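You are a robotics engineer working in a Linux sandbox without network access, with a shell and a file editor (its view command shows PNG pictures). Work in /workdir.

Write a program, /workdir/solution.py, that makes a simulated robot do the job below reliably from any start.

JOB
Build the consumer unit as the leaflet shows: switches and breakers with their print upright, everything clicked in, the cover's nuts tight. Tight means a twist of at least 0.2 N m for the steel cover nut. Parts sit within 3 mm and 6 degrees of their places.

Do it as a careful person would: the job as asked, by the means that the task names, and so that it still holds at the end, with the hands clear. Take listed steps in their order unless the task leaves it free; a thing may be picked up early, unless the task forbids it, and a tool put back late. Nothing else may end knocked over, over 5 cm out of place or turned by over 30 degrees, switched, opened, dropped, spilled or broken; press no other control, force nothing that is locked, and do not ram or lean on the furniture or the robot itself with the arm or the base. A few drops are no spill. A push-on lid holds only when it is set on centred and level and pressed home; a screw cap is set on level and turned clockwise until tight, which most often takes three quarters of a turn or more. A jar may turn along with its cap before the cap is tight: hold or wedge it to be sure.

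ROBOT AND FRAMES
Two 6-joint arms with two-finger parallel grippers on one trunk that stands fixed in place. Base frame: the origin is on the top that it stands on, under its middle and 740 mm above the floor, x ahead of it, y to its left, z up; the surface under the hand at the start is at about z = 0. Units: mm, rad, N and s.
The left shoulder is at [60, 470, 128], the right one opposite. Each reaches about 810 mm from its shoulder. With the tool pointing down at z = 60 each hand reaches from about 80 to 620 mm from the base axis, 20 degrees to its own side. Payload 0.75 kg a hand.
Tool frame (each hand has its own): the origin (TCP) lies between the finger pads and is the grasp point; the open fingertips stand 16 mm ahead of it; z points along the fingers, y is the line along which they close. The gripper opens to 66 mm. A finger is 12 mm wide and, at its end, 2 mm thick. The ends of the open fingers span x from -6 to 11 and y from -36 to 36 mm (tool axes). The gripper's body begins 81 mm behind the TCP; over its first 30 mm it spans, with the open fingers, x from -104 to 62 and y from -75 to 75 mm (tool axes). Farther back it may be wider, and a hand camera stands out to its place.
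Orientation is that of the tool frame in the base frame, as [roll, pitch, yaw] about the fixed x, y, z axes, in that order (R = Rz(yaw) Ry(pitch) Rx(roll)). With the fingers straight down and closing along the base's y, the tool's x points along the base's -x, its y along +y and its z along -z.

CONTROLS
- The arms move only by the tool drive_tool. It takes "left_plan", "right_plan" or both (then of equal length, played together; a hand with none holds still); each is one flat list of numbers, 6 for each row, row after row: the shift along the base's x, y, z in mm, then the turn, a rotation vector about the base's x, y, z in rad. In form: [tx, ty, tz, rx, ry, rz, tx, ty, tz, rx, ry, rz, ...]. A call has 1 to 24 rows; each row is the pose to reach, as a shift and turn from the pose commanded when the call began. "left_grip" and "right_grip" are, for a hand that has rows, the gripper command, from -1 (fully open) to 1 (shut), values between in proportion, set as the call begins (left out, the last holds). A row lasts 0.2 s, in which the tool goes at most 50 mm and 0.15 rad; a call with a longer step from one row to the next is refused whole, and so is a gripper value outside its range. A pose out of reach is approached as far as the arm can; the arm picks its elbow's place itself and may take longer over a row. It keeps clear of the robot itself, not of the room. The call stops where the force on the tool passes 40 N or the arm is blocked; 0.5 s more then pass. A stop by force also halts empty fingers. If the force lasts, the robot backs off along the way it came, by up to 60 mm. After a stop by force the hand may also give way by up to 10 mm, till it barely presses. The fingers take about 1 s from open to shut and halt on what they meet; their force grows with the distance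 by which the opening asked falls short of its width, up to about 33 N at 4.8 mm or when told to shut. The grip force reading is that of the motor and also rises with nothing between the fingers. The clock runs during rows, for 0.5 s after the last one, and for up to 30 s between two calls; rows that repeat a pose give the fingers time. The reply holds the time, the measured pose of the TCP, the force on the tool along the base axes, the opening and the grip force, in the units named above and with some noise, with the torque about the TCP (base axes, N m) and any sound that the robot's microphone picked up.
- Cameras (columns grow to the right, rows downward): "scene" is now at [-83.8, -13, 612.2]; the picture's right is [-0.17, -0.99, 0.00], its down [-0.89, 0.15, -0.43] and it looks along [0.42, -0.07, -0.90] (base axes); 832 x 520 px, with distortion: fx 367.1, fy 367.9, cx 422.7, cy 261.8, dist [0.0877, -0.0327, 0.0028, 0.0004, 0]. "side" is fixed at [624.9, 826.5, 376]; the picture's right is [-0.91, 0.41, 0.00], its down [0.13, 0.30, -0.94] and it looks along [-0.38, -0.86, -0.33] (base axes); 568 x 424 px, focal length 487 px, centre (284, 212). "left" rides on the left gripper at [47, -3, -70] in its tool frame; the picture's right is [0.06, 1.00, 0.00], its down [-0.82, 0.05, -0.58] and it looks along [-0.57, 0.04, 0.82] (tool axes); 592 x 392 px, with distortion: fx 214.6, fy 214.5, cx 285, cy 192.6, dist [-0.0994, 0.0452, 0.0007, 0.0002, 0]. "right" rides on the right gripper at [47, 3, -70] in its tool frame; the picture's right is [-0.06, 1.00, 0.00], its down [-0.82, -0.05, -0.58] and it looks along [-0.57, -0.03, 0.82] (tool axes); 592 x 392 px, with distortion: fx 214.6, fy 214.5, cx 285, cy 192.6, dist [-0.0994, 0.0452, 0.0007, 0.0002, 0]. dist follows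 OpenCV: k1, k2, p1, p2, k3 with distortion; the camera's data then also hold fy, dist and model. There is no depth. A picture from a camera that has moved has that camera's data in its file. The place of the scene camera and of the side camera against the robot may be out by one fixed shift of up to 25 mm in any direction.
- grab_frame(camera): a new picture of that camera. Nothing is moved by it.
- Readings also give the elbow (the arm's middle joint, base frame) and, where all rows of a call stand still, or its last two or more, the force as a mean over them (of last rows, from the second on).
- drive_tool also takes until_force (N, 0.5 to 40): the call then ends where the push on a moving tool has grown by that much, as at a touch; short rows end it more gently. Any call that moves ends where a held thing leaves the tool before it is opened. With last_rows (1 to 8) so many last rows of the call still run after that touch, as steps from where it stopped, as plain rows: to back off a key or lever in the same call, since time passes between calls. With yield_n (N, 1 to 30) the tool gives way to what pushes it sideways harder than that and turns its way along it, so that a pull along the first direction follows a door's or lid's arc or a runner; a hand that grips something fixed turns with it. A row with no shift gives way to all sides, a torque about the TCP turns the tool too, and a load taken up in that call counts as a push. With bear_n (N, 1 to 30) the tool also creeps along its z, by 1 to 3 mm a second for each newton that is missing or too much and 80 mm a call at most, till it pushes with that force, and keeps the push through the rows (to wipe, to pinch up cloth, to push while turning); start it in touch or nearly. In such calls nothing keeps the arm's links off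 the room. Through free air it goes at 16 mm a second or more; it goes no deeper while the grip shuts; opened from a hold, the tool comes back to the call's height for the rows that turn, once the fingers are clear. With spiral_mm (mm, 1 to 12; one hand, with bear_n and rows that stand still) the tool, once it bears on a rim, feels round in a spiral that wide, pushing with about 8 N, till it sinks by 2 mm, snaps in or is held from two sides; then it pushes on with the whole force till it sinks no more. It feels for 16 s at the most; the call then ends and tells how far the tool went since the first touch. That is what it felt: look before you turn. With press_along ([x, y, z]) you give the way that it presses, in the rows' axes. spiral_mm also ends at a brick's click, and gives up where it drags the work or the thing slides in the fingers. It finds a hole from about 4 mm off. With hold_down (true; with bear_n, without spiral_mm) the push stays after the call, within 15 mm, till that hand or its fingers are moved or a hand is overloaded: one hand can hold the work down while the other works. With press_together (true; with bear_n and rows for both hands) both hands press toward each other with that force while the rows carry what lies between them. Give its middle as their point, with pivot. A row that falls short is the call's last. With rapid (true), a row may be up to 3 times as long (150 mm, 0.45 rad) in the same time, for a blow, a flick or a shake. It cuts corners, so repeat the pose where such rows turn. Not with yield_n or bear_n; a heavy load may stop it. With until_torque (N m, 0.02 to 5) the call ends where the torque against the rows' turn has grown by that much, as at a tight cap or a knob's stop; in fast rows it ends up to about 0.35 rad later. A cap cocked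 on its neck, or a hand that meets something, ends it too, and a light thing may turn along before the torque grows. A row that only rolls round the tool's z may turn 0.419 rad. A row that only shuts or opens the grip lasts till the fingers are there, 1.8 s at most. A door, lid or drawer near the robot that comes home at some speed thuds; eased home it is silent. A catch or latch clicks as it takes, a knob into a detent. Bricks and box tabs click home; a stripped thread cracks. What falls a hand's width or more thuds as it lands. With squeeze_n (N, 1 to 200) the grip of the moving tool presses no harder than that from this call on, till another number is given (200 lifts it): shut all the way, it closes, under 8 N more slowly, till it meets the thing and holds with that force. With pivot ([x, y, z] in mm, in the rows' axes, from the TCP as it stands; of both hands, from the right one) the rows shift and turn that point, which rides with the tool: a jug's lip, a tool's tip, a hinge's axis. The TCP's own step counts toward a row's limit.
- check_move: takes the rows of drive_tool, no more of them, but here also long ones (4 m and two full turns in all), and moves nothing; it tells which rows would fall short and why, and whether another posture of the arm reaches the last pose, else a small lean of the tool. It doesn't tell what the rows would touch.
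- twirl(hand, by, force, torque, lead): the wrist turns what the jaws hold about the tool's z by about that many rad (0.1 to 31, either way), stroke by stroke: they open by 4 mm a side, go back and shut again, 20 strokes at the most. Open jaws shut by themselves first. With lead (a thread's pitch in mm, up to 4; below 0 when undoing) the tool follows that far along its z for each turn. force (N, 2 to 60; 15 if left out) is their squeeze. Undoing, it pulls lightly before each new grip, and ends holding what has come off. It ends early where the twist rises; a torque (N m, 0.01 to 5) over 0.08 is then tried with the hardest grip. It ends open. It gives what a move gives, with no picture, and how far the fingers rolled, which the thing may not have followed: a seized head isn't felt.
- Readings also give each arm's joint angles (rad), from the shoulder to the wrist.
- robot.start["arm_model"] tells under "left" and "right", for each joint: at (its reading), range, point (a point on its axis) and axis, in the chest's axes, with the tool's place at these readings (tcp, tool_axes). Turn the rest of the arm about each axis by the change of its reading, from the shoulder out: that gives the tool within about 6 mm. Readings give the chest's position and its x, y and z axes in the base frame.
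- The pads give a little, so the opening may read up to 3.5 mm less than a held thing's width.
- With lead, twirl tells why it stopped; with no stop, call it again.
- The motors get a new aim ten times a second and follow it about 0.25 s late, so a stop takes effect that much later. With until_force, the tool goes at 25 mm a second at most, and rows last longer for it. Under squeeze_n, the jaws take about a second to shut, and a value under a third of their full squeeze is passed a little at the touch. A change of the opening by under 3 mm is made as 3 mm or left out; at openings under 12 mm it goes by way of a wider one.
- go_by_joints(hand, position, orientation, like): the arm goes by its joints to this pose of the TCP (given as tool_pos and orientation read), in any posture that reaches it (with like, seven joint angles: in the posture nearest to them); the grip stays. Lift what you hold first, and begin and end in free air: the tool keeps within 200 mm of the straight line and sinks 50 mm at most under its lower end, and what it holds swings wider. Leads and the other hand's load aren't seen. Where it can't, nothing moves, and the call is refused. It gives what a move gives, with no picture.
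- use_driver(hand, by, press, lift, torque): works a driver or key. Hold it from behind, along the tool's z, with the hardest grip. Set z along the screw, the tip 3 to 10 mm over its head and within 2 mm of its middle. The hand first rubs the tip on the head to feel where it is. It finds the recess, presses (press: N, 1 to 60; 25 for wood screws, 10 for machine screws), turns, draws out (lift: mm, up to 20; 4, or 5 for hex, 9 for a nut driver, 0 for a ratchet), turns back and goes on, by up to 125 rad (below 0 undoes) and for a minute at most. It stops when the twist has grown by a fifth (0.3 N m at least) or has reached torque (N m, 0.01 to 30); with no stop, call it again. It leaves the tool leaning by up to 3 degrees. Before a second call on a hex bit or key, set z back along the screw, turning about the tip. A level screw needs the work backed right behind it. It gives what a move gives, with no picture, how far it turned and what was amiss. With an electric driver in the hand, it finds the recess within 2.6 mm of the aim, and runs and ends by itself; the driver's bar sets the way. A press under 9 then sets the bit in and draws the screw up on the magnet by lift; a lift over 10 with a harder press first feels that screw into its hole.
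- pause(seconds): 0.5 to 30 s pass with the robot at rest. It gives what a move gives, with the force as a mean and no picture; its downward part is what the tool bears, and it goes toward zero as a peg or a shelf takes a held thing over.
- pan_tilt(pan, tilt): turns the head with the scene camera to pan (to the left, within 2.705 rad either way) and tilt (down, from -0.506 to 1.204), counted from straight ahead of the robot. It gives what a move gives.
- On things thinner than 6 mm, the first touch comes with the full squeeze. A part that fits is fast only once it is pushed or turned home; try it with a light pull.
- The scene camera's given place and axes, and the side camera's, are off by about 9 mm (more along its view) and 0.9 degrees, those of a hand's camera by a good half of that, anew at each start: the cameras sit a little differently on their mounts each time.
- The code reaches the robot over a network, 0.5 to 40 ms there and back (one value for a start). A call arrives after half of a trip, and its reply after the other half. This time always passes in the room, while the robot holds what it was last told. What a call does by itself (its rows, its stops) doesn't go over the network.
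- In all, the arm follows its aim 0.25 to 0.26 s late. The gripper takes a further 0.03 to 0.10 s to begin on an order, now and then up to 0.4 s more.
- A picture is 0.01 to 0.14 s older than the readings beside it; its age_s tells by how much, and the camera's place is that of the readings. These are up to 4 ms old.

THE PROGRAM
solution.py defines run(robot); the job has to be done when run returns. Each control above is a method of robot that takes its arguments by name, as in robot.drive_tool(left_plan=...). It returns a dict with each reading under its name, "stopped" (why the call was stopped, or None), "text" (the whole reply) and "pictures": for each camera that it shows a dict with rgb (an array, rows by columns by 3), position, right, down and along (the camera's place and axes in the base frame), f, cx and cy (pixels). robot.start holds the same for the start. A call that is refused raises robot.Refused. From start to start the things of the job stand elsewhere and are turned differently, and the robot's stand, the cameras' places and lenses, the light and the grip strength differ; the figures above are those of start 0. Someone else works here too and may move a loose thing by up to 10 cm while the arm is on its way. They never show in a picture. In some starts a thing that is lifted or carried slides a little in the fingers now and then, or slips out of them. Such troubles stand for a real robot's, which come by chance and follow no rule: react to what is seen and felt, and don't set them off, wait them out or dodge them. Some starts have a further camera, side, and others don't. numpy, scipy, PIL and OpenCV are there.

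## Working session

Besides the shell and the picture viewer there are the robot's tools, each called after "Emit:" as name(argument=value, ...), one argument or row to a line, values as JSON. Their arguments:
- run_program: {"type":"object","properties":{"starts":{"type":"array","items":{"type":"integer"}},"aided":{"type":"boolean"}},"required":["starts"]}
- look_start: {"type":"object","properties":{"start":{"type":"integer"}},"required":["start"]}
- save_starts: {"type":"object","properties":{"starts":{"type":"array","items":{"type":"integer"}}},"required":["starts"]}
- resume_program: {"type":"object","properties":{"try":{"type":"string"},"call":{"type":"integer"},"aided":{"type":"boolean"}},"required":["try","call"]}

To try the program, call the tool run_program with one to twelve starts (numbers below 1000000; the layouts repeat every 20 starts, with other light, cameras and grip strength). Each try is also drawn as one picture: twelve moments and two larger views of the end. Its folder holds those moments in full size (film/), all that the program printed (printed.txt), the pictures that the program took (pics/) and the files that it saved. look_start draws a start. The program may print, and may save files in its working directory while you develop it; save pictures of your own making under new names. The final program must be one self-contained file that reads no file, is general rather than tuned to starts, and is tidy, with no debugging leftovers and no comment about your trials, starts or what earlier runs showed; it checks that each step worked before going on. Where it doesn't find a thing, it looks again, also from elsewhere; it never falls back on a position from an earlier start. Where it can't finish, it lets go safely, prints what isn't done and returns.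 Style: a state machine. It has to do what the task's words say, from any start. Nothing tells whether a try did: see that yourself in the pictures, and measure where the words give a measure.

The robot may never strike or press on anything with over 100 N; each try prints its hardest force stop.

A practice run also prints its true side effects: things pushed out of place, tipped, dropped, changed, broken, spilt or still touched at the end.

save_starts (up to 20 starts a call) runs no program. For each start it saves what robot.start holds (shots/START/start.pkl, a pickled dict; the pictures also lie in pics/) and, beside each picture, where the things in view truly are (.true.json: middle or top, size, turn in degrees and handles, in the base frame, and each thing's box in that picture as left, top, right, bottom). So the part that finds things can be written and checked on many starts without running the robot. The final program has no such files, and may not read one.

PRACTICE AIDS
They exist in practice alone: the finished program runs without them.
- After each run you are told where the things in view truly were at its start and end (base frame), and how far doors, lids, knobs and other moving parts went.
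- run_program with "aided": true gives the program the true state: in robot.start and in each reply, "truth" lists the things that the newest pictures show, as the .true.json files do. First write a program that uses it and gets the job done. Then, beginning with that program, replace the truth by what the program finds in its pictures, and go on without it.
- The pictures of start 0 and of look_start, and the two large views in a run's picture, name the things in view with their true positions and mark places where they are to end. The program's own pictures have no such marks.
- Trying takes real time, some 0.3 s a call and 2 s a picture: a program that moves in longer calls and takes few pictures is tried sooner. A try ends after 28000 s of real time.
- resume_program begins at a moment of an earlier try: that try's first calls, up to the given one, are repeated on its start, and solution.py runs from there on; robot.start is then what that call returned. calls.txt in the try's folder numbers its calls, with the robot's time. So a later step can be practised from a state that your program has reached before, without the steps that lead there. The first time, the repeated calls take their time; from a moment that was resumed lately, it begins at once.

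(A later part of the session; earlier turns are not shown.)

```bash
cd /workdir; cat src/g_room.py src/h_plan.py
```

```text
# ---------------------------------------------------------------- keeping clear

# The camera's post and the arms' pedestals; the leaflet with its stand, in the leaflet's own frame.
FIXTURES = blocks_of([box((-120, 50), (-50, 50), (0, 130), 'robot'), box((-130, 25), (-25, 25), (0, 700), 'robot'),
                      *(box((60 - r, 60 + r), (s * 470 - r, s * 470 + r), (0, top), 'robot')
                        for s in SIDES for r, top in ((105, 15), (75, 180)))])
LEAFLET = blocks_of([box((-210, 210), (0, 300), (-60, 0), 'white')])
LEAFLET_ON_BENCH = pose(rot_x(radians(60)), (0, 122, 3))
AMPLE, HIGH_ROAD = 30.0, 95.0


def beads_at(side, q, beads):
    """The forearm's beads and the given ones of the tool, in the base frame, for each row of joint angles."""
    posture = Posture(side, q)
    forearm = posture.elbow[:, None] + np.linspace(0, 1, 7)[:, None] * (posture.wrist - posture.elbow)[:, None]
    points = np.hstack([beads[:, :3] @ posture.tool[:, :3, :3].transpose(0, 2, 1) + posture.tool[:, None, :3, 3], forearm])
    return points, np.append(beads[:, 3], np.full(7, 45))


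def carried(kind, held_at):
    """The beads of a part that a hand holds at a pose in its tool frame."""
    return np.pad(apply(held_at, kind.beads), ((0, 0), (0, 1)))


class Room:
    """The ground, and obstacles that each have a pose and blocks; round ones are turned about their z."""

    def __init__(self, ground, obstacles):
        self.ground, self.obstacles = ground, obstacles

    @classmethod
    def of(cls, scene, without):
        return cls(scene.ground, [(np.eye(4), FIXTURES, False), (scene.bench.pose @ LEAFLET_ON_BENCH, LEAFLET, False)]
                   + [(thing.pose, thing.kind.blocks, thing.kind.round) for thing in scene.things if thing is not without])

    def with_arm(self, posture, opening):
        return Room(self.ground, self.obstacles + [
            (posture.tool, hand_blocks(opening), False),
            (pose(posture.forearm, posture.elbow), blocks_of(FOREARM_SHAPE.solids), False)])

    def clearance(self, points, radii):
        """How far each row of beads is from everything, up to AMPLE."""
        flat, reach = points.reshape(-1, 3), np.tile(radii, len(points)) + AMPLE
        gaps = flat[:, 2] - self.ground(flat)
        for T, blocks, round_ in self.obstacles:
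            low, high = blocks[:, 0].min(0), blocks[:, 1].max(0)
            top = T[2, 3] + np.maximum(T[2, :3] * low, T[2, :3] * high).sum()
            which = np.flatnonzero(flat[:, 2] - reach < top)
            local = (flat[which] - T[:3, 3]) @ T[:3, :3]
            near = np.maximum(low - local, local - high).max(1) < reach[which]
            which, local = which[near], local[near]
            if round_:
                local = np.column_stack([norm(local[:, :2], axis=1), np.zeros(len(local)), local[:, 2]])
            beyond = np.maximum(blocks[:, 0] - local[:, None], local[:, None] - blocks[:, 1])
            distance = norm(np.maximum(beyond, 0), axis=2) + np.minimum(beyond.max(2), 0)
            gaps[which] = np.minimum(gaps[which], distance.min(1))
        return np.minimum((gaps.reshape(len(points), -1) - radii).min(1), AMPLE)


def levers(side, path):
    """About how far the hand goes for each rad of each joint."""
    return np.array([norm(Posture(side, path).tool[:, :3, 3] - SHOULDERS[side], axis=1).max(), 450, 450, 250, 250, 250])


def sampled(side, corners, pitch):
    """Joint angles along straight lines between corners, about that many mm of the hand's way apart."""
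    path, scale = [corners[:1]], levers(side, corners)
    for a, b in itertools.pairwise(corners):
        path.append(np.linspace(a, b, 2 + int(norm((b - a) * scale) / pitch))[1:])
    return np.vstack(path)


def lacking(gaps, wanted, ramp):
    """The most by which the gaps along a path fall short; from its ends on, what is wanted grows by a ramp."""
    steps = ramp * np.arange(len(gaps))
    return (np.minimum(wanted, np.minimum(gaps[0] + steps, gaps[-1] + steps[::-1]) - 3) - gaps).max()


def route(room, side, start, goal, beads):
    """The corners of a way by the joints that keeps clear: straight if it can, else raised and drawn in."""
    draw, raised = np.random.default_rng(2), np.array([0, -1, 0, 0, 0, 0])
    detours = [[]] + [vias for lift in (0.07, 0.15, 0.27, 0.42) for a, b in [(start + raised * lift, goal + raised * lift)]
                      for vias in ([a], [b], [a, b])]
    for _ in range(90):
        lift, fold = draw.uniform(0.05, 0.4, 2), draw.uniform(0, 0.8)
        middle = start + (goal - start) * draw.random(6) + raised * (lift.mean() + fold) + (0, 0, 1.3 * fold, 0, 0, 0)
        detours.append([start + raised * lift[0], np.clip(middle, LOWEST, HIGHEST), goal + raised * lift[1]])
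    best, shortfall = None, 22
    for vias in detours:
        corners = np.array([start, *vias, goal])
        path = sampled(side, corners, 14)
        points, radii = beads_at(side, path, beads)
        gaps, heights = room.clearance(points, radii), (points[..., 2] - radii).min(1)
        short = max(lacking(gaps, AMPLE - 6, 2.5), min(6, 0.3 * lacking(heights, HIGH_ROAD, 5)))
        if leeway(path).min() > min(0, leeway(start), leeway(goal)) - 0.03 and gaps.min() > min(6, gaps[0], gaps[-1]) - 1 \
                and short < shortfall:
            best, shortfall = corners, short
            if shortfall <= 0:
                break
    return best


class Exit:
    """The straight way of a hand from where it holds a part to where it is clear, with or without the part."""

    def __init__(self, room, side, kind, at, tool, opening, laden):
        line = np.repeat(tool[None], 18, 0)
        line[:, :3, 3] += np.arange(18)[:, None] * 8 * (UP if laden else -tool[:3, 2])
        path = joints_for(side, line)
        path = path[np.logical_and.accumulate((leeway(path) > 0) & (np.abs(path - path[0]).max(1) < 1.2))]
        self.path, self.tightest = None, -np.inf
        if len(path) > 1:
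            hand = beads_at(side, path, hand_beads(round(opening)))
            gaps = room.clearance(*hand)
            load = beads_at(side, path, carried(kind, inverse(tool) @ at)) if laden else hand
            rest = (room if laden else Room(room.ground, [(at, kind.blocks, kind.round)])).clearance(*load)
            end = (np.minimum(np.minimum(gaps, rest), 20) + 0.1 * np.minimum(load[0][..., 2].min(1), 90)).argmax()
            if min(gaps[end], rest[end]) > 9:
                self.path, self.tightest = path[:end + 1], gaps[:end + 1].min()


class Station:
    """A hand with a grip on a part at a pose: how it gets there and away, and what that costs."""

    def __init__(self, room, side, kind, at, grip, least, lifts=True):
        self.at, self.tool, self.least, self.cost = at, at @ grip.tool, least, np.inf
        for gap in (14, 8):
            self.opening = min(OPEN, grip.width + gap)
            self.empty = self.laden = Exit(room, side, kind, at, self.tool, self.opening, False)
            if self.empty.tightest > least + 0.4 * (gap - 8):
                break
        if lifts and self.empty.tightest > least:
            self.laden = Exit(room, side, kind, at, self.tool, grip.width, True)
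        tightest = min(self.empty.tightest, self.laden.tightest)
        if tightest > least:
            self.cost = 0.3 * (gap == 8) + 1.2 * max(0.0, 1 - (tightest - least) / 5)


# ---------------------------------------------------------------- planning the grips

# Corners of the hand that come nearest to the ground, and where the hands meet to pass a part over.
HAND_CORNERS = np.vstack([corners for corners, _ in HAND_BODY])
MEETING_POINTS = np.array([(290, 0, 170), (230, 0, 200), (330, 0, 230)])
Move = collections.namedtuple('Move', 'action arm grip station taker', defaults=[None])


def strain(side, tools, floor):
    """What poses of the tool cost the arm, with no regard to things in the way; infinite if it can't take them."""
    cost = np.full(tools.shape[:-2], np.inf)
    lowest = (tools[..., 2, :3] @ HAND_CORNERS.T).min(-1) + tools[..., 2, 3]
    likely = (tools[..., 2, 2] < 0.1) & (lowest > floor)
    q = joints_for(side, tools[likely])
    tilt, room = np.arccos(np.clip(-tools[likely][:, 2, 2], -1, 1)), leeway(q)
    cost[likely] = np.where(room > 0, 1 + 0.5 * tilt ** 2 + 5 * np.maximum(0, 1.1 - q[:, 2]) ** 2
                            + 8 * np.maximum(0, 0.25 - room) ** 2 + 2 * (tilt > 1.1) * (lowest[likely] < 70), np.inf)
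    return cost


def reach_in(kind, tool):
    """How far the fingertips of a grip reach past the part's nearest edge between them."""
    points = apply(inverse(tool), kind.beads)
    return TIP[2] - points[np.abs(points[:, 0] - TIP[0]) < 16, 2].min()


def free_spots(scene, room, kind):
    """Flat and roomy spots, to the left, in the middle and to the right, where a part can be set down."""
    spots = np.mgrid[130:420:15, -360:361:15].reshape(2, -1).T
    around = turns(np.arange(12) * pi / 6, 2)[:, :2, 0] * (0.85 * kind.shape.radius + 6)
    spots = spots[np.ptp(scene.ground(spots[:, None] + around), axis=1) == 0]
    beads = np.pad(spots, ((0, 0), (0, 1)), constant_values=20)[:, None] + 0.0
    gaps = Room(lambda points: -np.inf, room.obstacles).clearance(beads, np.array([kind.shape.radius + 25]))
    spots, gaps = spots[gaps > -15], gaps[gaps > -15]
    return [spots[(norm(spots - aim, axis=1) - 2.5 * gaps).argmin()]
            for aim in ((210, 0), (250, 190), (250, -190)) if len(spots)]


class Planner:
    """Finds the cheapest chain of picks, set-downs and hand-overs that brings a part to a seat, or to any free spot.

    Its graph joins holds (an arm with a grip) to the poses at which they can take or leave the part,
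    and these to places, which gather the poses that look the same: the goal, where the part is now, and
    others. Edges are checked for collisions only once they lie on the cheapest path; least is the gap
    that they must leave. After setbacks, chance has a say in the costs, so that other ways are tried.
    """

    def __init__(self, scene, arms, thing, seat, least, setbacks):
        self.arms, self.kind, self.room = arms, thing.kind, Room.of(scene, thing)
        self.seats, self.least, self.checked = seat is not None, least, {}
        kind, holder = thing.kind, next((arm for arm in arms if arm.held is thing), None)
        self.grips = list(kind.grips) + ([holder.actual_grip()] if holder else [])
        self.spare = np.array([9] * len(kind.grips) + [3] * bool(holder))
        self.holds = list(itertools.product(arms, self.grips))
        usable = np.array([not holder or grip is not self.grips[-1] or arm is holder for arm, grip in self.holds])
        places = [(0, scene.base.pose @ seat)] if self.seats else []
        places += [] if holder else [(1, self.levelled(thing))]
        stances = itertools.product(free_spots(scene, self.room, kind), kind.stances[~kind.rare])
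        places += [((i + 2) * self.seats, kind.resting(R, spot, scene.ground(spot))) for i, (spot, R) in enumerate(stances)]
        self.place = np.repeat([number for number, _ in places], len(kind.same))
        self.poses = np.array([T @ same for _, T in places for same in kind.same]).reshape(-1, 4, 4)
        self.goal = len(self.holds) + len(self.poses)
        self.start = (arms.index(holder) + 1) * len(self.grips) - 1 if holder else self.goal + 1

        cost = self.strains(self.poses, scene.ground(self.poses[:, :3, 3]))
        cost[~usable] = np.inf
        if self.seats:
            cost[:, self.place == 0] += [[self.seating(grip, same) for same in kind.same] for _, grip in self.holds]
        hold, at = np.nonzero(np.isfinite(cost))
        weight = cost[hold, at]
        for i in np.flatnonzero((self.place[at] == 1) | (hold == self.start)):
            arm, grip = self.holds[hold[i]]
            weight[i] += 0.1 * norm(joints_for(arm.side, self.poses[at[i]] @ grip.tool) - arm.q)
        edges = [(hold, len(self.holds) + at, weight)] + ([self.hand_overs(usable)] if kind in BARS else [])
        rows, columns, weights = map(np.concatenate, zip(*edges))
        weights += np.random.default_rng(setbacks).random(len(weights)) * min(setbacks, 3) * 0.6
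        self.graph = csr_matrix((np.append(weights, np.full(len(self.poses), 0.01)), (
            np.append(rows, np.arange(len(self.holds), self.goal)), np.append(columns, self.goal + self.place))),
            shape=(self.goal + len(places) + 2,) * 2)

    def seating(self, grip, same):
        """What a grip costs at the seat; more if the hand leans over the modules that are in already."""
        return grip.seating * (4 if self.kind in MODULES and (same @ grip.tool)[0, 2] > 0 else 1)

    @staticmethod
    def levelled(thing):
        """A thing's pose; a round one is turned about its axis till its y is level."""
        T = thing.pose
        return T @ pose(rot_z(math.atan2(T[2, 1], T[2, 0]))) if thing.kind.round else T

    def strains(self, poses, ground):
        tools = poses @ np.array([grip.tool for grip in self.grips])[:, None]
        return np.vstack([strain(arm.side, tools, ground + self.spare[:, None]) for arm in self.arms])

    def hand_overs(self, usable):
        """The edges between holds of the two arms that can meet in the air, each at an own part of the bar."""
        self.meetings = np.array([pose(R, MEETING_POINTS[i % 3]) for i, R in enumerate(
            Rotation.random(450, np.random.default_rng(3)).as_matrix())])
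        self.meeting_cost = self.strains(self.meetings, 70)
        self.meeting_cost[~usable] = np.inf
        left, right = np.split(self.meeting_cost, 2)
        along = np.array([apply(grip.tool, TIP)[0] for grip in self.grips])
        cost = np.where(np.abs(along[:, None] - along) > 20, (left[:, None] + right).min(2), np.inf)
        a, b = np.nonzero(np.isfinite(cost))
        return a, b + len(self.grips), cost[a, b] + 0.5

    def check(self, a, b):
        """The stations that an edge stands for, and what they add to its cost."""
        arm, grip = self.holds[a]
        if b >= len(self.holds):
            at = b - len(self.holds)
            least = self.least - 2 * (self.seats and self.place[at] == 0)
            station = Station(self.room, arm.side, self.kind, self.poses[at], grip, least)
            return {a: station}, station.cost
        for i in np.argsort(self.meeting_cost[a] + self.meeting_cost[b])[:3]:
            stations = {}
            for own, other in ((a, b), (b, a)):
                (arm, grip), (partner, its_grip) = self.holds[own], self.holds[other]
                posture = Posture(partner.side, joints_for(partner.side, self.meetings[i] @ its_grip.tool))
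                stations[own] = Station(self.room.with_arm(posture, its_grip.width), arm.side, self.kind,
                                        self.meetings[i], grip, 4.0, lifts=False)
            if np.isfinite(cost := stations[a].cost + stations[b].cost):
                return stations, cost
        return None, np.inf

    def chain(self):
        """The nodes of the cheapest path that is free of collisions, or None."""
        for _ in range(400):
            cost, before = dijkstra(self.graph, directed=False, indices=self.goal, return_predecessors=True)
            if cost[self.start] > 100:
                return None
            nodes = [self.start]
            while nodes[-1] != self.goal:
                nodes.append(before[nodes[-1]])
            fresh = [edge for edge in map(tuple, map(sorted, itertools.pairwise(nodes)))
                     if edge[0] < len(self.holds) and edge not in self.checked]
            if not fresh:
                return nodes
            for edge in fresh:
                self.checked[edge], extra = self.check(*edge)
                self.graph[edge] += min(extra, 1000)
                if np.isinf(extra):
                    break
            else:
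                if len(self.checked) > 40:
                    return nodes
        return None

    def next_move(self):
        nodes = self.chain()
        if nodes is None:
            return None
        if self.start >= len(self.holds):
            hold, action = nodes[2], 'pick'
            return Move(action, *self.holds[hold], self.checked[hold, nodes[1]][hold])
        stations = self.checked[tuple(sorted(nodes[:2]))]
        if nodes[1] < len(self.holds):
            return Move('hand_over', *self.holds[self.start], stations[self.start],
                        Move('pick', *self.holds[nodes[1]], stations[nodes[1]]))
        action = 'seat' if self.seats and self.place[nodes[1] - len(self.holds)] == 0 else 'set_down'
        return Move(action, *self.holds[self.start], stations[self.start])
```

```bash
cd /workdir; cat src/i_arm.py
```

```text
# ---------------------------------------------------------------- driving the arms

STIFFNESS = np.array([43, 265, 227, 78, 37, 10.4])
RUB, RUB_PER_LOAD = np.array([4.5, 3.5, 2.5, 5, 3.7, 6.7]) / 1000, np.array([0, 1.5, 2.2, 0, 0, 0]) / 1000
AIM_NOISE = 0.0025
WOBBLE = spread(1.2, 0.35)
SUBSETS = np.array(list(itertools.product((0, 1), repeat=6)))


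class Setback(Exception):
    """Something did not go as it should."""


class Lag:
    """How far an arm's joints trail their aims, by their load and by friction; learnt as they move."""

    def __init__(self):
        self.gains = np.tile([0.0, 1.0, 1.0], (6, 1))
        self.doubt = np.tile(np.diag([0.002, 0.2, 0.3]) ** 2, (6, 1, 1))

    @staticmethod
    def terms(loads, way):
        return np.column_stack([np.ones(6), -0.75 * loads / STIFFNESS, (RUB + RUB_PER_LOAD * np.abs(loads)) * way])

    def at(self, loads, way):
        return (self.terms(loads, way) * self.gains).sum(1)

    def learn(self, loads, way, lag):
        terms, surprise = self.terms(loads, way), np.clip(lag - self.at(loads, way), -0.01, 0.01)
        for j in np.flatnonzero(np.abs(way) > 0.9):
            self.doubt[j] += np.diag([0.0003, 0.005, 0.02]) ** 2
            across = self.doubt[j] @ terms[j]
            gain = across / (terms[j] @ across + AIM_NOISE ** 2)
            self.gains[j] += gain * surprise[j]
            self.doubt[j] -= np.outer(gain, across)


class Arm:
    """An arm with its gripper and camera. Its joint angles q are those that give the tool's true pose.

    It is adrift after a stop, which leaves it unclear what it was last told.
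    """

    def __init__(self, rig, side):
        belief, start = rig.scene.belief, rig.robot.start
        self.rig, self.side, self.lag = rig, side, Lag()
        self.held = self.grip = self.commanded = None
        self.calibrated = self.shut = self.adrift = False
        self.linkage = Linkage(belief, side)
        self.wobble = Frame(belief, np.eye(4), WOBBLE, self.linkage)
        self.tool = Frame(belief, np.eye(4), spread(1.2, 0.35), self.wobble)
        self.read(start)
        mount = inverse(self.reading) @ camera_pose(start['pictures'][side])
        into = lever(np.zeros(3), mount[:3, :3])
        self.camera = Camera(belief, side, mount, into @ spread((5, 5, 9), 0.5) @ into.T, self.tool)
        self.home = joints_for(side, pose(pointing(0), SHOULDERS[side] * (5, 1, 1.8)))

    @property
    def q(self):
        return joints_for(self.side, self.tool.pose)

    @property
    def emptied(self):
        """Whether the fingers have shut farther than the grip on the part allows."""
        return self.opening < self.grip.width - 5

    def read(self, reply):
        self.opening, self.force = reply[f'{self.side}_gripper_width'], np.array(reply[f'{self.side}_force'])
        self.reading = pose(Rotation.from_euler('xyz', reply[f'{self.side}_orientation']).as_matrix(),
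                            reply[f'{self.side}_tool_pos'])
        self.twist = -self.reading[:3, 2] @ reply[f'{self.side}_ft_torque']
        q = joints_for(self.side, self.reading)
        moved = norm(q - self.linkage.q)
        self.linkage.read(q)
        if moved > 0.005:
            kept = math.exp(-moved / 2)
            self.wobble.local = blend(np.eye(4), self.wobble.local, kept)
            self.wobble.belief.fade(self.wobble, kept, WOBBLE * (1 - kept ** 2) + spread(0.15, 0.05))

    def beads(self):
        hand = hand_beads(round(self.opening))
        return np.vstack([hand, carried(self.held.kind, self.held.local)]) if self.held else hand

    def shapes(self):
        posture = self.linkage.posture
        return [(HAND_SHAPE, self.tool.pose), (fingers(self.opening), self.tool.pose),
                (FOREARM_SHAPE, pose(posture.forearm, posture.elbow)),
                (UPPER_ARM_SHAPE, pose(posture.upper_arm, posture.shoulder))]

    def actual_grip(self):
        """The grip as the part truly sits in the fingers; it won't do for seating if the part has slid far."""
        tool = inverse(self.held.local)
        slid = norm(apply(tool, TIP) - apply(self.grip.tool, TIP)) > 9 or tool[2, 2] > -0.62
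        return Grip(tool, self.grip.width, np.inf if slid else self.grip.seating)

    def send(self, poses, turn=0.145, **options):
        """Commands the tool's readings through poses, a row each, and tells why it stopped short if it did."""
        rows, last = [], self.commanded
        for T in poses:
            step = difference(T, last)
            count = math.ceil(max(norm(step[:3]) / 49, norm(step[3:]) / turn, 0.5))
            rows, last = rows + [nudged(last, step * (i + 1) / count) for i in range(count)], T
        while rows:
            plan = [difference(T, self.commanded) for T in rows[:24]]
            plan = list(itertools.takewhile(lambda row: norm(row[3:]) < 2.85, plan))
            reply = self.rig.call('drive_tool', **{f'{self.side}_plan': np.ravel(plan).tolist()}, **options)
            if reply['stopped']:
                self.commanded, self.adrift = self.reading, True
                return reply['stopped']
            self.commanded, rows = rows[len(plan) - 1], rows[len(plan):]
        return None

    def drive(self, readings, ways, free=True):
        """Drives the joints through readings, aiming past them by their lag."""
        aims = [q + self.lag.at(Posture(self.side, q).loads(), way) for q, way in zip(readings, ways)]
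        if stopped := self.send(Posture(self.side, aims + aims[-1:]).tool):
            raise Setback(f'the {self.side} arm stopped: {stopped}')
        if free and not self.adrift:
            self.lag.learn(self.linkage.loads, ways[-1], aims[-1] - self.linkage.q)

    def readings_for(self, tools):
        q = joints_for(self.side, tools @ inverse(self.wobble.local @ self.tool.local))
        return q - [self.linkage.offsets(Posture(self.side, row).loads()) for row in q]

    def jump(self, q):
        """Goes straight to joint readings, which also settles what the arm was last told."""
        T, sign = Posture(self.side, q).tool, -np.sign(SHOULDERS[self.side][1])
        self.rig.call('go_by_joints', hand=self.side, position=T[:3, 3].tolist(),
                      orientation=Rotation.from_matrix(T[:3, :3]).as_euler('xyz').tolist(),
                      like=np.insert(q * (sign, 1, 1, sign, 1, sign), 2, 0).tolist())
        self.commanded, self.adrift = T, False

    def follow(self, path, pace, free=True):
        """Follows joint angles at a pace in mm a row, given for each of them, easing in and out."""
        lengths = norm(np.diff(path, axis=0) * levers(self.side, path), axis=1)
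        steps = np.array([difference(B, A) for A, B in itertools.pairwise(Posture(self.side, path).tool)])
        time = np.append(0, np.cumsum(1e-6 + np.max([lengths / np.broadcast_to(pace, len(path))[1:],
                                                     norm(steps[:, :3], axis=1) / 43, norm(steps[:, 3:], axis=1) / 0.13], 0)))
        shares = np.cumsum([0.5] + [1] * max(0, math.ceil(time[-1] - 1.12)) + [0.5, 0.12])
        rows = np.column_stack([np.interp(shares / shares[-1] * time[-1], time, q) for q in path.T])
        readings = self.readings_for(Posture(self.side, rows).tool)
        steps = np.diff([self.linkage.q, *readings], axis=0)
        steps[-1] += steps[-2]
        self.drive(readings, np.clip(steps / 0.002, -1, 1), free)

    def glide(self, goals, pace=12, free=True):
        """Moves the tool along straight lines to one pose after another."""
        line = [self.tool.pose]
        for goal in goals:
            line += [blend(line[-1], goal, share) for share in np.linspace(0, 1, 9)[1:]]
        path = joints_for(self.side, np.array(line))
        if leeway(path).min() < -0.15:
            raise Setback(f'the {self.side} arm can not go there')
        self.follow(path, pace, free)

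    def align(self, frame, goal, tolerance, tries=6):
        """Nudges a frame that rides on the tool to a pose, by the fewest joints that will do."""
        weights = lever(np.zeros(3), goal[:3, :3].T) / tolerance[:, None]
        for _ in range(tries):
            error = weights @ difference(goal, frame.pose)
            if np.abs(error).max() < 1:
                break
            slopes = weights @ self.linkage.posture.jacobian(frame.pose[:3, 3]) * SUBSETS[1:, None]
            steps = np.linalg.solve(slopes.transpose(0, 2, 1) @ slopes + 100 * np.eye(6), (error @ slopes)[..., None])
            left = ((error - (slopes @ steps)[..., 0]) ** 2).sum(1) + (slopes ** 2).sum((1, 2)) * AIM_NOISE ** 2 / 2
            if left.min() > 0.75 * error @ error:
                break
            step = steps[left.argmin(), :, 0]
            self.drive([self.linkage.q + step], [np.sign(step)])
        return np.abs(weights @ difference(goal, frame.pose)).max()

    def lower(self, frame, goal):
        """Lowers a frame that rides on the tool to a pose till it rests on something, and tells how far short it is."""
        above = difference(frame.pose, goal)[2]
        for height in np.linspace(above, 0, math.ceil(above / 7) + 1)[1:]:
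            for _ in range(2):
                self.glide([shifted(goal, height * UP) @ inverse(frame.local)], 4, False)
                if (above := difference(frame.pose, goal)[2]) < height + 4:
                    break
            else:
                break
        return above

    def bear(self, force):
        """Aims the joints, from where they stand, so that they push the held part down with a force."""
        torques = -force * self.linkage.posture.jacobian(self.held.middle)[2] / 1000
        aims = self.linkage.q + torques / STIFFNESS + self.lag.at(self.linkage.loads, 0.5 * np.tanh(torques / 0.3))
        return self.send([blend(self.commanded, Posture(self.side, aims).tool, share) for share in (0.5, 1, 1)])

    def roll(self, to, **options):
        """Turns the wrist alone to an angle, and tells why it stopped short if it did."""
        start = joints_for(self.side, self.commanded)[5]
        angles = np.linspace(0, to - start, math.ceil(abs(to - start) / 0.4) + 1)[1:]
        return self.send([self.commanded @ pose(rot_z(angle)) for angle in angles], 0.41, **options)

    def wring(self, twist):
        """Turns the wrist on in small steps till its torque reads that much, and tells whether it came to that."""
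        for _ in range(10):
            step = min((twist - self.twist) / STIFFNESS[5], 0.05) + 0.015
            self.roll(min(joints_for(self.side, self.commanded)[5] + step, 3.05))
            if self.twist > twist:
                return True
        return False

    def jaws(self, opening):
        self.shut = opening == 0
        self.send([self.commanded], **{f'{self.side}_grip': 1 - 2 * min(opening, OPEN) / OPEN})


class Rig:
    """The robot's controls, with what they tell kept up to date."""

    def __init__(self, robot, scene):
        self.robot, self.scene, self.clicks = robot, scene, 0
        self.arms = [Arm(self, side) for side in SHOULDERS]
        self.head = Camera(scene.belief, 'scene', np.eye(4), spread(16, 1))

    def call(self, control, **arguments):
        try:
            reply = getattr(self.robot, control)(**arguments)
        except self.robot.Refused as refusal:
            raise Setback(f'{control} was refused: {refusal}')
        if control != 'grab_frame':
            for arm in self.arms:
                arm.read(reply)
        self.clicks += any(line.startswith('heard:') and ('snap' in line or 'click' in line)
                           for line in reply['text'].splitlines())
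        return reply

    def other(self, arm):
        return self.arms[arm is self.arms[0]]

    def room(self, arm, without=None):
        """What an arm has to keep clear of."""
        other = self.other(arm)
        return Room.of(self.scene, without or arm.held).with_arm(Posture(other.side, other.q), other.opening)

    def travel(self, arm, goal):
        """Takes an arm to joint angles by a way that keeps clear, after the other arm has made room."""
        other = self.other(arm)
        if not other.held and goal is not arm.home and norm(other.q - other.home) > 0.2:
            self.travel(other, other.home)
        if arm.adrift:
            with contextlib.suppress(Setback):
                arm.jump(joints_for(arm.side, arm.commanded))
        room, beads = self.room(arm), arm.beads()
        corners = route(room, arm.side, arm.q, goal, beads)
        if corners is None:
            raise Setback(f'the {arm.side} arm finds no clear way')
        path = sampled(arm.side, corners, 14)
        arm.follow(path, np.clip(2 * room.clearance(*beads_at(arm.side, path, beads)) - 5, 12, 55))

    def park(self):
        for arm in self.arms:
            if norm(arm.q - arm.home) > 0.2:
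                self.travel(arm, arm.home)

    def withdraw(self, arm):
        """Takes a hand away from whatever it is near: upward with its part, else backward and letting go."""
        if arm.shut and not arm.held and arm.opening > 3:
            arm.jaws(arm.opening + 10)
        room = self.room(arm)
        if room.clearance(*beads_at(arm.side, arm.q[None], arm.beads()))[0] < 15:
            for way in [UP] * bool(arm.held) + [-arm.tool.pose[:3, 2], UP]:
                with contextlib.suppress(Setback):
                    return arm.glide([shifted(arm.tool.pose, 50 * way)], 8, False)

    def aim_at(self, point, distance, arms, blindness=lambda eye: 0):
        """Points the handiest of these arms at a point, from a distance, and returns it."""
        tools = np.array([pose(R, point - R @ (-0.2 * distance, 0, distance)) for R in (
            pointing(facing, lean) for facing in np.arange(12) * pi / 6 for lean in (0, 0.3, 0.6, 0.9))])
        options = []
        for arm in arms:
            q = joints_for(arm.side, tools)
            costs = strain(arm.side, tools, MAT_TOP) + 0.15 * norm(q - arm.q, axis=1)
            options += [(cost + blindness((tool @ arm.camera.local)[:3, 3]), arm, goal)
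                        for cost, tool, goal in zip(costs, tools, q) if np.isfinite(cost)]
        for _, arm, goal in sorted(options, key=lambda option: option[0]):
            if Room.of(self.scene, None).clearance(*beads_at(arm.side, goal[None], hand_beads(OPEN)))[0] > 22:
                self.travel(arm, goal)
                if arm.opening < OPEN - 3:
                    arm.jaws(OPEN)
                return arm
        if distance > 300:
            raise Setback('no hand can look there')
        return self.aim_at(point, distance + 40, arms, blindness)

    def shoot(self, camera):
        return self.call('grab_frame', camera=camera.name)['pictures'][camera.name]

    def overview(self, aim=None):
        """A view from the head, after turning it to a pan and tilt if these are given."""
        if aim:
            self.call('pan_tilt', pan=aim[0], tilt=aim[1])
        shot, robot = self.shoot(self.head), [shape for arm in self.arms for shape in arm.shapes()]
        if aim:
            self.head.put(camera_pose(shot), spread(16, 1))
            view = View(self.scene, self.head, shot, robot)
            self.head.balance(view.picture.colours(view.over_table()))
        return View(self.scene, self.head, shot, robot)

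    def look(self, arm):
        """A view from a hand; until it is calibrated, its fingers and its colour cast are found in it first."""
        shot, robot = self.shoot(arm.camera), self.other(arm).shapes()
        view = View(self.scene, arm.camera, shot, robot)
        if not arm.calibrated:
            fit = find_fingers(view.picture, arm.opening, inverse(arm.camera.local))
            if fit.match > 0.6:
                view.take(arm.tool, fit)
            arm.camera.balance(view.picture.colours(view.over_table()))
            view = View(self.scene, arm.camera, shot, robot)
        into = inverse(arm.camera.local)
        view.picture.blank_out(view.picture.covered([apply(into, c) for c, _ in finger_solids(arm.opening)], 3))
        return view
```

```bash
cd /workdir; cat src/j_job.py
```

```text
# ---------------------------------------------------------------- the job

HEAD_AIMS = ((0.0, 1.0), (0.3, 0.95), (-0.3, 0.95))
SWEEP = np.array([(x, y, 0) for y in (0, 230, -230, 420, -420) for x in (380, 200, 550)])
PRESSES = (20, 28, 34, 34, 38)
STROKE, TIGHT = 2.78, 0.42
PATIENCE = 70


class Job:
    """The state machine: each state is a method that does one thing and returns the next state.

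    spent counts the states that the step at hand has gone through.
    """

    def __init__(self, robot):
        self.scene = Scene()
        self.rig = Rig(robot, self.scene)
        self.part = self.in_the_way = self.move = self.clicks = None
        self.last_seen = TABLE.mean(0)
        self.spent = collections.Counter()

    def run(self):
        state = self.prepare
        while state:
            self.spent[state.__name__] += 1
            if self.spent.total() > PATIENCE or self.spent['prepare'] > 6 or self.spent['search'] > 6:
                state = self.give_up
            try:
                state = state()
            except (Setback, np.linalg.LinAlgError) as setback:
                print(f'Setback: {setback}')
                state = self.recover

    @property
    def wanted(self):
        return self.scene.steps[0][0]

    @property
    def holder(self):
        return next((arm for arm in self.rig.arms if arm.held), None)

    @property
    def clicked(self):
        """Whether a click was heard since the part came to its seat."""
        return self.clicks is not None and self.rig.clicks > self.clicks

    # Finding things

    def prepare(self):
        """Clears the head's view, and finds the mat, the base and the parts in it."""
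        scene = self.scene
        for arm in self.rig.arms:
            arm.jump(arm.home)
        view = self.rig.overview(HEAD_AIMS[(self.spent['prepare'] - 1) % len(HEAD_AIMS)])
        if not scene.bench and (sighting := view.find_bench()):
            scene.bench = view.adopt(sighting)
        if not scene.bench or not (sighting := next(view.find([BASE], TABLE.mean(0), 620), None)):
            return self.prepare
        scene.base = view.adopt(sighting)
        view.take_stock(TABLE.mean(0), 620, False)
        return self.choose

    def calibrate(self):
        """Lets a hand find its fingers and the base, which ties its camera and its arm to the rest."""
        arm, base = next(arm for arm in self.rig.arms if not arm.calibrated), self.scene.base
        for distance in (190, 150, 220):
            self.rig.aim_at(base.middle - 30 * UP, distance, [arm])
            if self.rig.look(arm).track(base):
                arm.calibrated = True
                return self.choose
        raise Setback(f'the {arm.side} hand does not see the base')

    def survey(self):
        """Looks from the head for what has been moved, or is still missing."""
        scene = self.scene
        if self.spent['recover'] > 1:
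            self.rig.park()
        view = self.rig.overview()
        for thing in scene.things:
            if not thing.parent and (view.surface(thing).match < 0.7 or thing is scene.base and self.spent['recover']):
                view.follow_up(thing)
        view.take_stock(TABLE.mean(0), 620, True)
        return self.plan if self.holder else self.choose

    def choose(self):
        """Takes a part for the next step, leaving its like to the last seat of that kind; else one that may be it."""
        scene = self.scene
        if not all(arm.calibrated for arm in self.rig.arms):
            return self.calibrate
        self.in_the_way, family = None, next(family for family in FAMILIES if self.wanted in family)
        parts = [part for part in scene.parts if part.kind is self.wanted] or [
            part for part in scene.parts if part.kind in family and not part.vantages
            and (scene.missing(part.kind) < 0 or self.spent['search'] > 1)]
        if not parts:
            return self.search
        seats = [scene.base.pose @ seat for kind, seat in scene.steps if kind is self.wanted]
        self.part = min(parts, key=lambda part: part.middle @ (seats[-1] - seats[0])[:3, 3] - 1e6 * self.is_in(part))
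        return self.inspect

    def search(self):
        """Looks for a missing part, in turn from the head and with the hands all over the table."""
        kind, scene, rig = self.wanted, self.scene, self.rig
        if self.spent['search'] % 2:
            rig.park()
            rig.overview().take_stock(TABLE.mean(0), 620, True)
            return self.choose
        seat = scene.base.pose @ scene.steps[0][1]
        view = rig.look(rig.aim_at(seat[:3, 3], 130, rig.arms))
        view.follow_up(scene.base)
        sighting = Sighting(view, kind, shifted(seat, 3 * UP), spread(5, 10), view.placed(), tries=3)
        if sighting.good and sighting.fit.match > 0.8:
            scene.parts.append(view.adopt(sighting))
        for spot in [np.append(self.last_seen[:2], 0), *sorted(SWEEP, key=lambda spot: norm(spot[:2] - self.last_seen[:2]))]:
            if any(part.kind is kind for part in scene.parts):
                break
            rig.look(rig.aim_at(spot, 160, rig.arms)).take_stock(spot, 170, True)
        return self.choose

    def inspect(self):
        """Has a close look at the part and at what stands round it, and more looks if that leaves doubt."""
        part, scene = self.part, self.scene
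        arm = self.rig.aim_at(part.middle, 65 + 0.7 * part.kind.shape.radius, self.rig.arms,
                              functools.partial(scene.blindness, part))
        view, eye = self.rig.look(arm), arm.camera.pose[:3, 3]
        part.vantages.append(eye)
        if not view.find_again(part, 20) and not view.find_again(part, 130):
            if len(part.vantages) % 2:
                return self.inspect
            self.lose(part)
            return self.choose
        for other in scene.things:
            if other is not part and norm(other.middle - part.middle) < 70 + other.kind.shape.radius:
                view.follow_up(other)
        if part.untold(eye) > 0.12 and len(part.vantages) < 3:
            return self.inspect
        return self.plan

    def lose(self, part):
        self.last_seen = part.middle
        self.scene.parts.remove(part)

    # Moving a part

    def next_move(self, seat):
        for least in (1.0, -1.5):
            if move := Planner(self.scene, self.rig.arms, self.part, seat, least, self.spent['recover']).next_move():
                return move
        return None

    def plan(self):
        """Finds the next move toward the seat; for a wrong part in the hand, or one in the way, toward a free spot."""
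        part = self.part
        if part.kind is not self.wanted and not self.holder and part is not self.in_the_way:
            return self.choose
        self.move = self.next_move(self.scene.steps[0][1] if part.kind is self.wanted else None)
        if self.move:
            return getattr(self, self.move.action)
        if self.holder or part is self.in_the_way:
            raise Setback(f'no way was found to move the {part.kind.name}')
        return self.make_room

    def make_room(self):
        """Turns to one of the nearest neighbours of a part that can't be gripped."""
        beads = apply(self.part.pose, self.part.kind.beads)
        gaps = {other: other.kind.shape.distance(apply(inverse(other.pose), beads)).min()
                for other in self.scene.parts if other is not self.part}
        near = sorted((other for other in gaps if gaps[other] < 50), key=gaps.get)
        if not near or self.spent['make_room'] % 3 == 1:
            raise Setback(f'no way was found to move the {self.part.kind.name}')
        self.part = self.in_the_way = near[self.spent['make_room'] // 3 % len(near)]
        return self.inspect

    def pick(self):
        (_, arm, grip, station, _), part, rig = self.move, self.part, self.rig
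        part.local = station.at
        rig.travel(arm, station.empty.path[-1])
        if not rig.look(arm).track(part, NUDGE):
            return self.inspect
        station = Station(rig.room(arm, part), arm.side, part.kind, part.pose, grip, station.least - 1)
        if np.isinf(station.cost):
            return self.plan
        self.grasp(arm, grip, station.opening)
        if self.is_in(part) and np.isfinite(grip.seating):
            self.move, self.clicks = self.move._replace(station=station), rig.clicks
            return self.tighten if part.kind is NUT else self.press
        arm.follow(np.vstack([arm.q, station.laden.path[1:]]), 12)
        self.watch(arm)
        return self.plan

    def grasp(self, arm, grip, opening):
        """Brings the open fingers round the part, under the camera's eye, and shuts them."""
        part, tool = self.part, grip.tool
        before = shifted(tool, -(reach_in(part.kind, tool) + 4) * tool[:3, 2])
        arm.jaws(opening)
        arm.glide([part.pose @ before])
        if not self.rig.look(arm).track(part, NUDGE):
            raise Setback(f'the {part.kind.name} is not where it was')
        arm.align(arm.tool, part.pose @ before, sizes((2.5, 1.5, 4), 2.5), 3)
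        arm.glide([part.pose @ shifted(tool, -3 * tool[:3, 2])])
        self.rig.look(arm).track(part, NUDGE)
        arm.align(arm.tool, part.pose @ tool, sizes((1.0, 1.2, 1.3), 1.5))
        arm.jaws(0)
        if not -4.5 < arm.opening - grip.width < 3:
            raise Setback(f'the fingers shut to {arm.opening} mm on the {part.kind.name}')
        held = inverse(arm.tool.pose) @ part.pose
        held = pose(rot_between(held[:3, :3] @ tool[:3, 1], Y)) @ shifted(held, -Y * apply(held, tool[:3, 3])[1])
        self.rig.other(arm).held = None
        part.put(held, spread((1.5, 0.5, 1.5), (1.5, 4, 1.5)), arm.tool)
        arm.held, arm.grip = part, grip

    def watch(self, arm):
        """Checks that the part is still in the fingers, measures how it sits there, and returns the view."""
        part, view = arm.held, self.rig.look(arm)
        about_tips = lever(part.local[:3, 3] - TIP)
        part.loosen(about_tips @ spread((0.5, 0.1, 0.5), (0.3, 1.5, 0.3)) @ about_tips.T)
        if arm.emptied:
            raise Setback(f'the {part.kind.name} has left the fingers')
        for swing in (10, 30):
            if view.track(part, about_tips @ spread((5, 0.5, 5), (3, swing, 3)) @ about_tips.T):
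                break
        return view

    def let_go(self, arm, opening):
        """Opens the fingers and draws them off the part."""
        part = self.part
        arm.held = None
        arm.jaws(opening)
        way = Exit(self.rig.room(arm, part), arm.side, part.kind, part.pose, arm.tool.pose, arm.opening, False)
        if way.path is None:
            arm.glide([shifted(arm.tool.pose, -40 * arm.tool.pose[:3, 2])])
        else:
            arm.follow(way.path, 12)

    def set_down(self):
        (_, arm, _, station, _), part, at = self.move, self.part, self.move.station.at
        self.rig.travel(arm, station.laden.path[-1])
        self.watch(arm)
        if self.has_slid():
            return self.plan
        arm.glide([shifted(at, 6 * UP) @ inverse(part.local)])
        arm.align(part, shifted(at, 6 * UP), sizes((5, 5, 3), (1.5, 1.5, 180)), 3)
        if arm.lower(part, shifted(at, -2 * UP)) > 7:
            raise Setback(f'the {part.kind.name} does not come down')
        part.put(*self.scene.laid(part.kind, at[:3, :3], part.middle, 3, 4))
        self.in_the_way = None
        self.let_go(arm, station.opening)
        return self.plan if self.rig.look(arm).track(part, NUDGE) else self.inspect

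    def has_slid(self):
        """Whether the part sits so differently in the fingers that the planned move no longer holds."""
        return (np.abs(difference(inverse(self.part.local), self.move.grip.tool)) > sizes(4, 6)).any()

    def hand_over(self):
        giver, (_, taker, grip, _, _), part, rig = self.move.arm, self.move.taker, self.part, self.rig
        rig.travel(giver, joints_for(giver.side, self.move.station.tool))
        self.watch(giver)
        station = Station(rig.room(taker, part), taker.side, part.kind, part.pose, grip, 1.0, lifts=False)
        if np.isinf(station.cost):
            raise Setback(f'the {taker.side} hand has no room to take the {part.kind.name}')
        rig.travel(taker, station.empty.path[-1])
        if not rig.look(taker).track(part):
            raise Setback(f'the {taker.side} hand does not see the {part.kind.name}')
        self.grasp(taker, grip, station.opening)
        self.let_go(giver, giver.grip.width + 12)
        self.watch(taker)
        return self.plan

    # Building it in

    def seat_of(self, part):
        """The pose in the base, among those that look the same, at which a part would be seated."""
        seats, local = self.scene.steps[0][1] @ part.kind.same, inverse(self.scene.base.pose) @ part.pose
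        return seats[(seats[:, :3, :3] * local[:3, :3]).sum((1, 2)).argmax()]

    def off_seat(self, part):
        """The step from its seat to where a part is, in the base's axes."""
        step = difference(inverse(self.scene.base.pose) @ part.pose, self.seat_of(part))
        return step * (1, 1, 1, 1, 1, not part.kind.round)

    def is_in(self, part):
        """Whether a part is inside what guides it to its seat."""
        step = self.off_seat(part)
        return part.kind is self.wanted and step[2] < part.kind.entry.inside and (np.abs(step) < sizes((4, 4, 99), 7)).all()

    def over_seat(self, offset):
        """The held part's pose at an offset from its seat."""
        return self.scene.base.pose @ shifted(self.seat_of(self.part), offset + X * self.part.kind.entry.aside)

    def find_seat(self, arm):
        """Measures the held part and the base in one picture, and returns the view."""
        base, view = self.scene.base, self.watch(arm)
        base.loosen(spread((0.3, 0.3, 0), (0, 0, 0.1)))
        if not view.track(base, NUDGE):
            raise Setback('the base is not where it was')
        return view

    def seat(self):
        """Brings the part over its seat, making sure once more that it is the right one and the right way round."""
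        arm, part = self.move.arm, self.part
        self.rig.travel(arm, self.move.station.laden.path[-1])
        view = self.find_seat(arm)
        if part.kind in TWINS:
            known = view.sight(part)
            best = view.best_way_round(view.sight(part, or_twin=True), part)
            if best.good and best.merit > known.merit + 0.15 * abs(known.merit):
                part.kind, part.local = best.kind, inverse(arm.tool.pose) @ best.pose
                arm.grip = arm.grip._replace(tool=inverse(part.local))
                return self.plan
        if self.has_slid():
            return self.plan
        aside, low = 6 * X * (part.kind in MODULES), part.kind.entry.meets + 6
        heights = (max(self.off_seat(part)[2] - 10, low + 5), low)
        arm.glide([self.over_seat(aside + height * UP) @ inverse(part.local) for height in heights])
        self.clicks = self.rig.clicks
        return self.insert

    def insert(self):
        """Lines the part up just above what guides it in and lowers it; each new attempt aims a little differently."""
        arm, part, attempt = self.move.arm, self.part, self.spent['insert'] - 1
        entry, stray = part.kind.entry, rot_z(2.4 * attempt) @ Y * min(attempt, 1)
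        for _ in range(3):
            self.find_seat(arm)
            before = arm.linkage.q
            arm.align(part, self.over_seat(stray + (entry.meets + 3) * UP), entry.tolerance)
            if norm(arm.linkage.q - before) < 0.02:
                break
        arm.lower(part, self.over_seat(stray - 2.5 * UP))
        self.find_seat(arm)
        if self.clicked or self.is_in(part):
            return self.tighten if part.kind is NUT else self.press
        return self.lift

    def lift(self):
        """Lifts a part that did not go in, to try again; every third time it is gripped anew."""
        arm, part = self.move.arm, self.part
        arm.glide([shifted(arm.tool.pose, (part.kind.entry.meets + 4 - min(self.off_seat(part)[2], 4)) * UP)], 5, False)
        if self.spent['lift'] % 3 and np.isfinite(arm.actual_grip().seating):
            return self.insert
        arm.grip = arm.grip._replace(seating=np.inf)
        raise Setback(f'the {part.kind.name} does not go into its seat')

    def press(self):
        """Presses the part home, harder and harder till it clicks, if it is one that does."""
        arm, clicks = self.move.arm, self.part.kind.entry.clicks
        force = PRESSES[0]
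        for wanted in PRESSES[1:] + PRESSES[-1:]:
            if self.clicked or arm.bear(force) or not clicks:
                break
            force += np.clip(wanted - arm.force[2], 0, 14)
        arm.bear(2)
        return self.release if self.clicked or not clicks else self.lift

    def tighten(self):
        """Screws the nut down stroke by stroke, till the wrist's torque shows that it is tight."""
        arm = self.move.arm
        for _ in range(14):
            arm.bear(3.5)
            if arm.roll(STROKE, until_torque=0.2) and arm.wring(TIGHT):
                return self.release
            arm.bear(0)
            arm.jaws(arm.grip.width + 6.5)
            arm.roll(-STROKE)
            arm.jaws(0)
            if arm.emptied:
                break
        self.release()
        self.part.put(self.part.pose, spread(4, 3))
        raise Setback('the nut does not get tight')

    def release(self):
        part, seat = self.part, self.seat_of(self.part)
        part.put(seat, spread(2, 3), self.scene.base)
        self.let_go(self.move.arm, self.move.station.opening - 4 * (part.kind is NUT))
        return self.check

    def check(self):
        """Ticks the step off if the part has clicked in or is seen in its seat."""
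        part, scene = self.part, self.scene
        view = self.rig.look(self.move.arm)
        scene.base.loosen(spread((1, 1, 0), (0, 0, 0.4)))
        view.track(scene.base, NUDGE)
        seen = view.track(part, spread(4, 8)) and (np.abs(self.off_seat(part)) < sizes((3, 3, 3.5 + (part.kind is NUT)), 6)).all()
        if not (seen or self.clicked and part.kind.entry.clicks):
            part.put(part.pose, spread(3, 3))
            raise Setback(f'the {part.kind.name} is not seen in its seat')
        scene.build_in(part)
        self.spent.clear()
        self.clicks = None
        for part in scene.parts:
            part.vantages.clear()
        return self.survey if scene.steps else self.finish

    # When things go wrong, and at the end

    def recover(self):
        """Gets the hands clear, so that the step can be taken up again from what is seen."""
        if not self.scene.base:
            return self.prepare
        if self.clicked and self.part.kind.entry.clicks:
            return self.release if self.holder else self.check
        if self.part and self.part.parent is self.scene.base:
            self.part.put(self.part.pose, spread(3, 3))
        if arm := self.holder:
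            arm.jaws(0)
            if arm.emptied:
                arm.held = None
                self.lose(self.part)
        for arm in sorted(self.rig.arms, key=lambda arm: bool(arm.held)):
            self.rig.withdraw(arm)
        self.clicks = None
        return self.survey

    def give_up(self):
        """Sets down what a hand holds, and tells what is not done."""
        for _ in range(3):
            with contextlib.suppress(Setback):
                if self.holder:
                    self.rig.withdraw(self.holder)
                    self.move = self.next_move(None)
                    if self.move:
                        getattr(self, self.move.action)()
        with contextlib.suppress(Setback):
            if arm := self.holder:
                arm.lower(arm.held, arm.held.kind.resting(arm.held.pose[:3, :3], arm.held.middle, 0))
                self.let_go(arm, OPEN)
        print('Not done:', ', '.join(kind.name for kind, _ in self.scene.steps))
        return self.finish()

    def finish(self):
        with contextlib.suppress(Setback):
            if self.scene.base:
                self.rig.park()
        return None


def run(robot):
    Job(robot).run()
```

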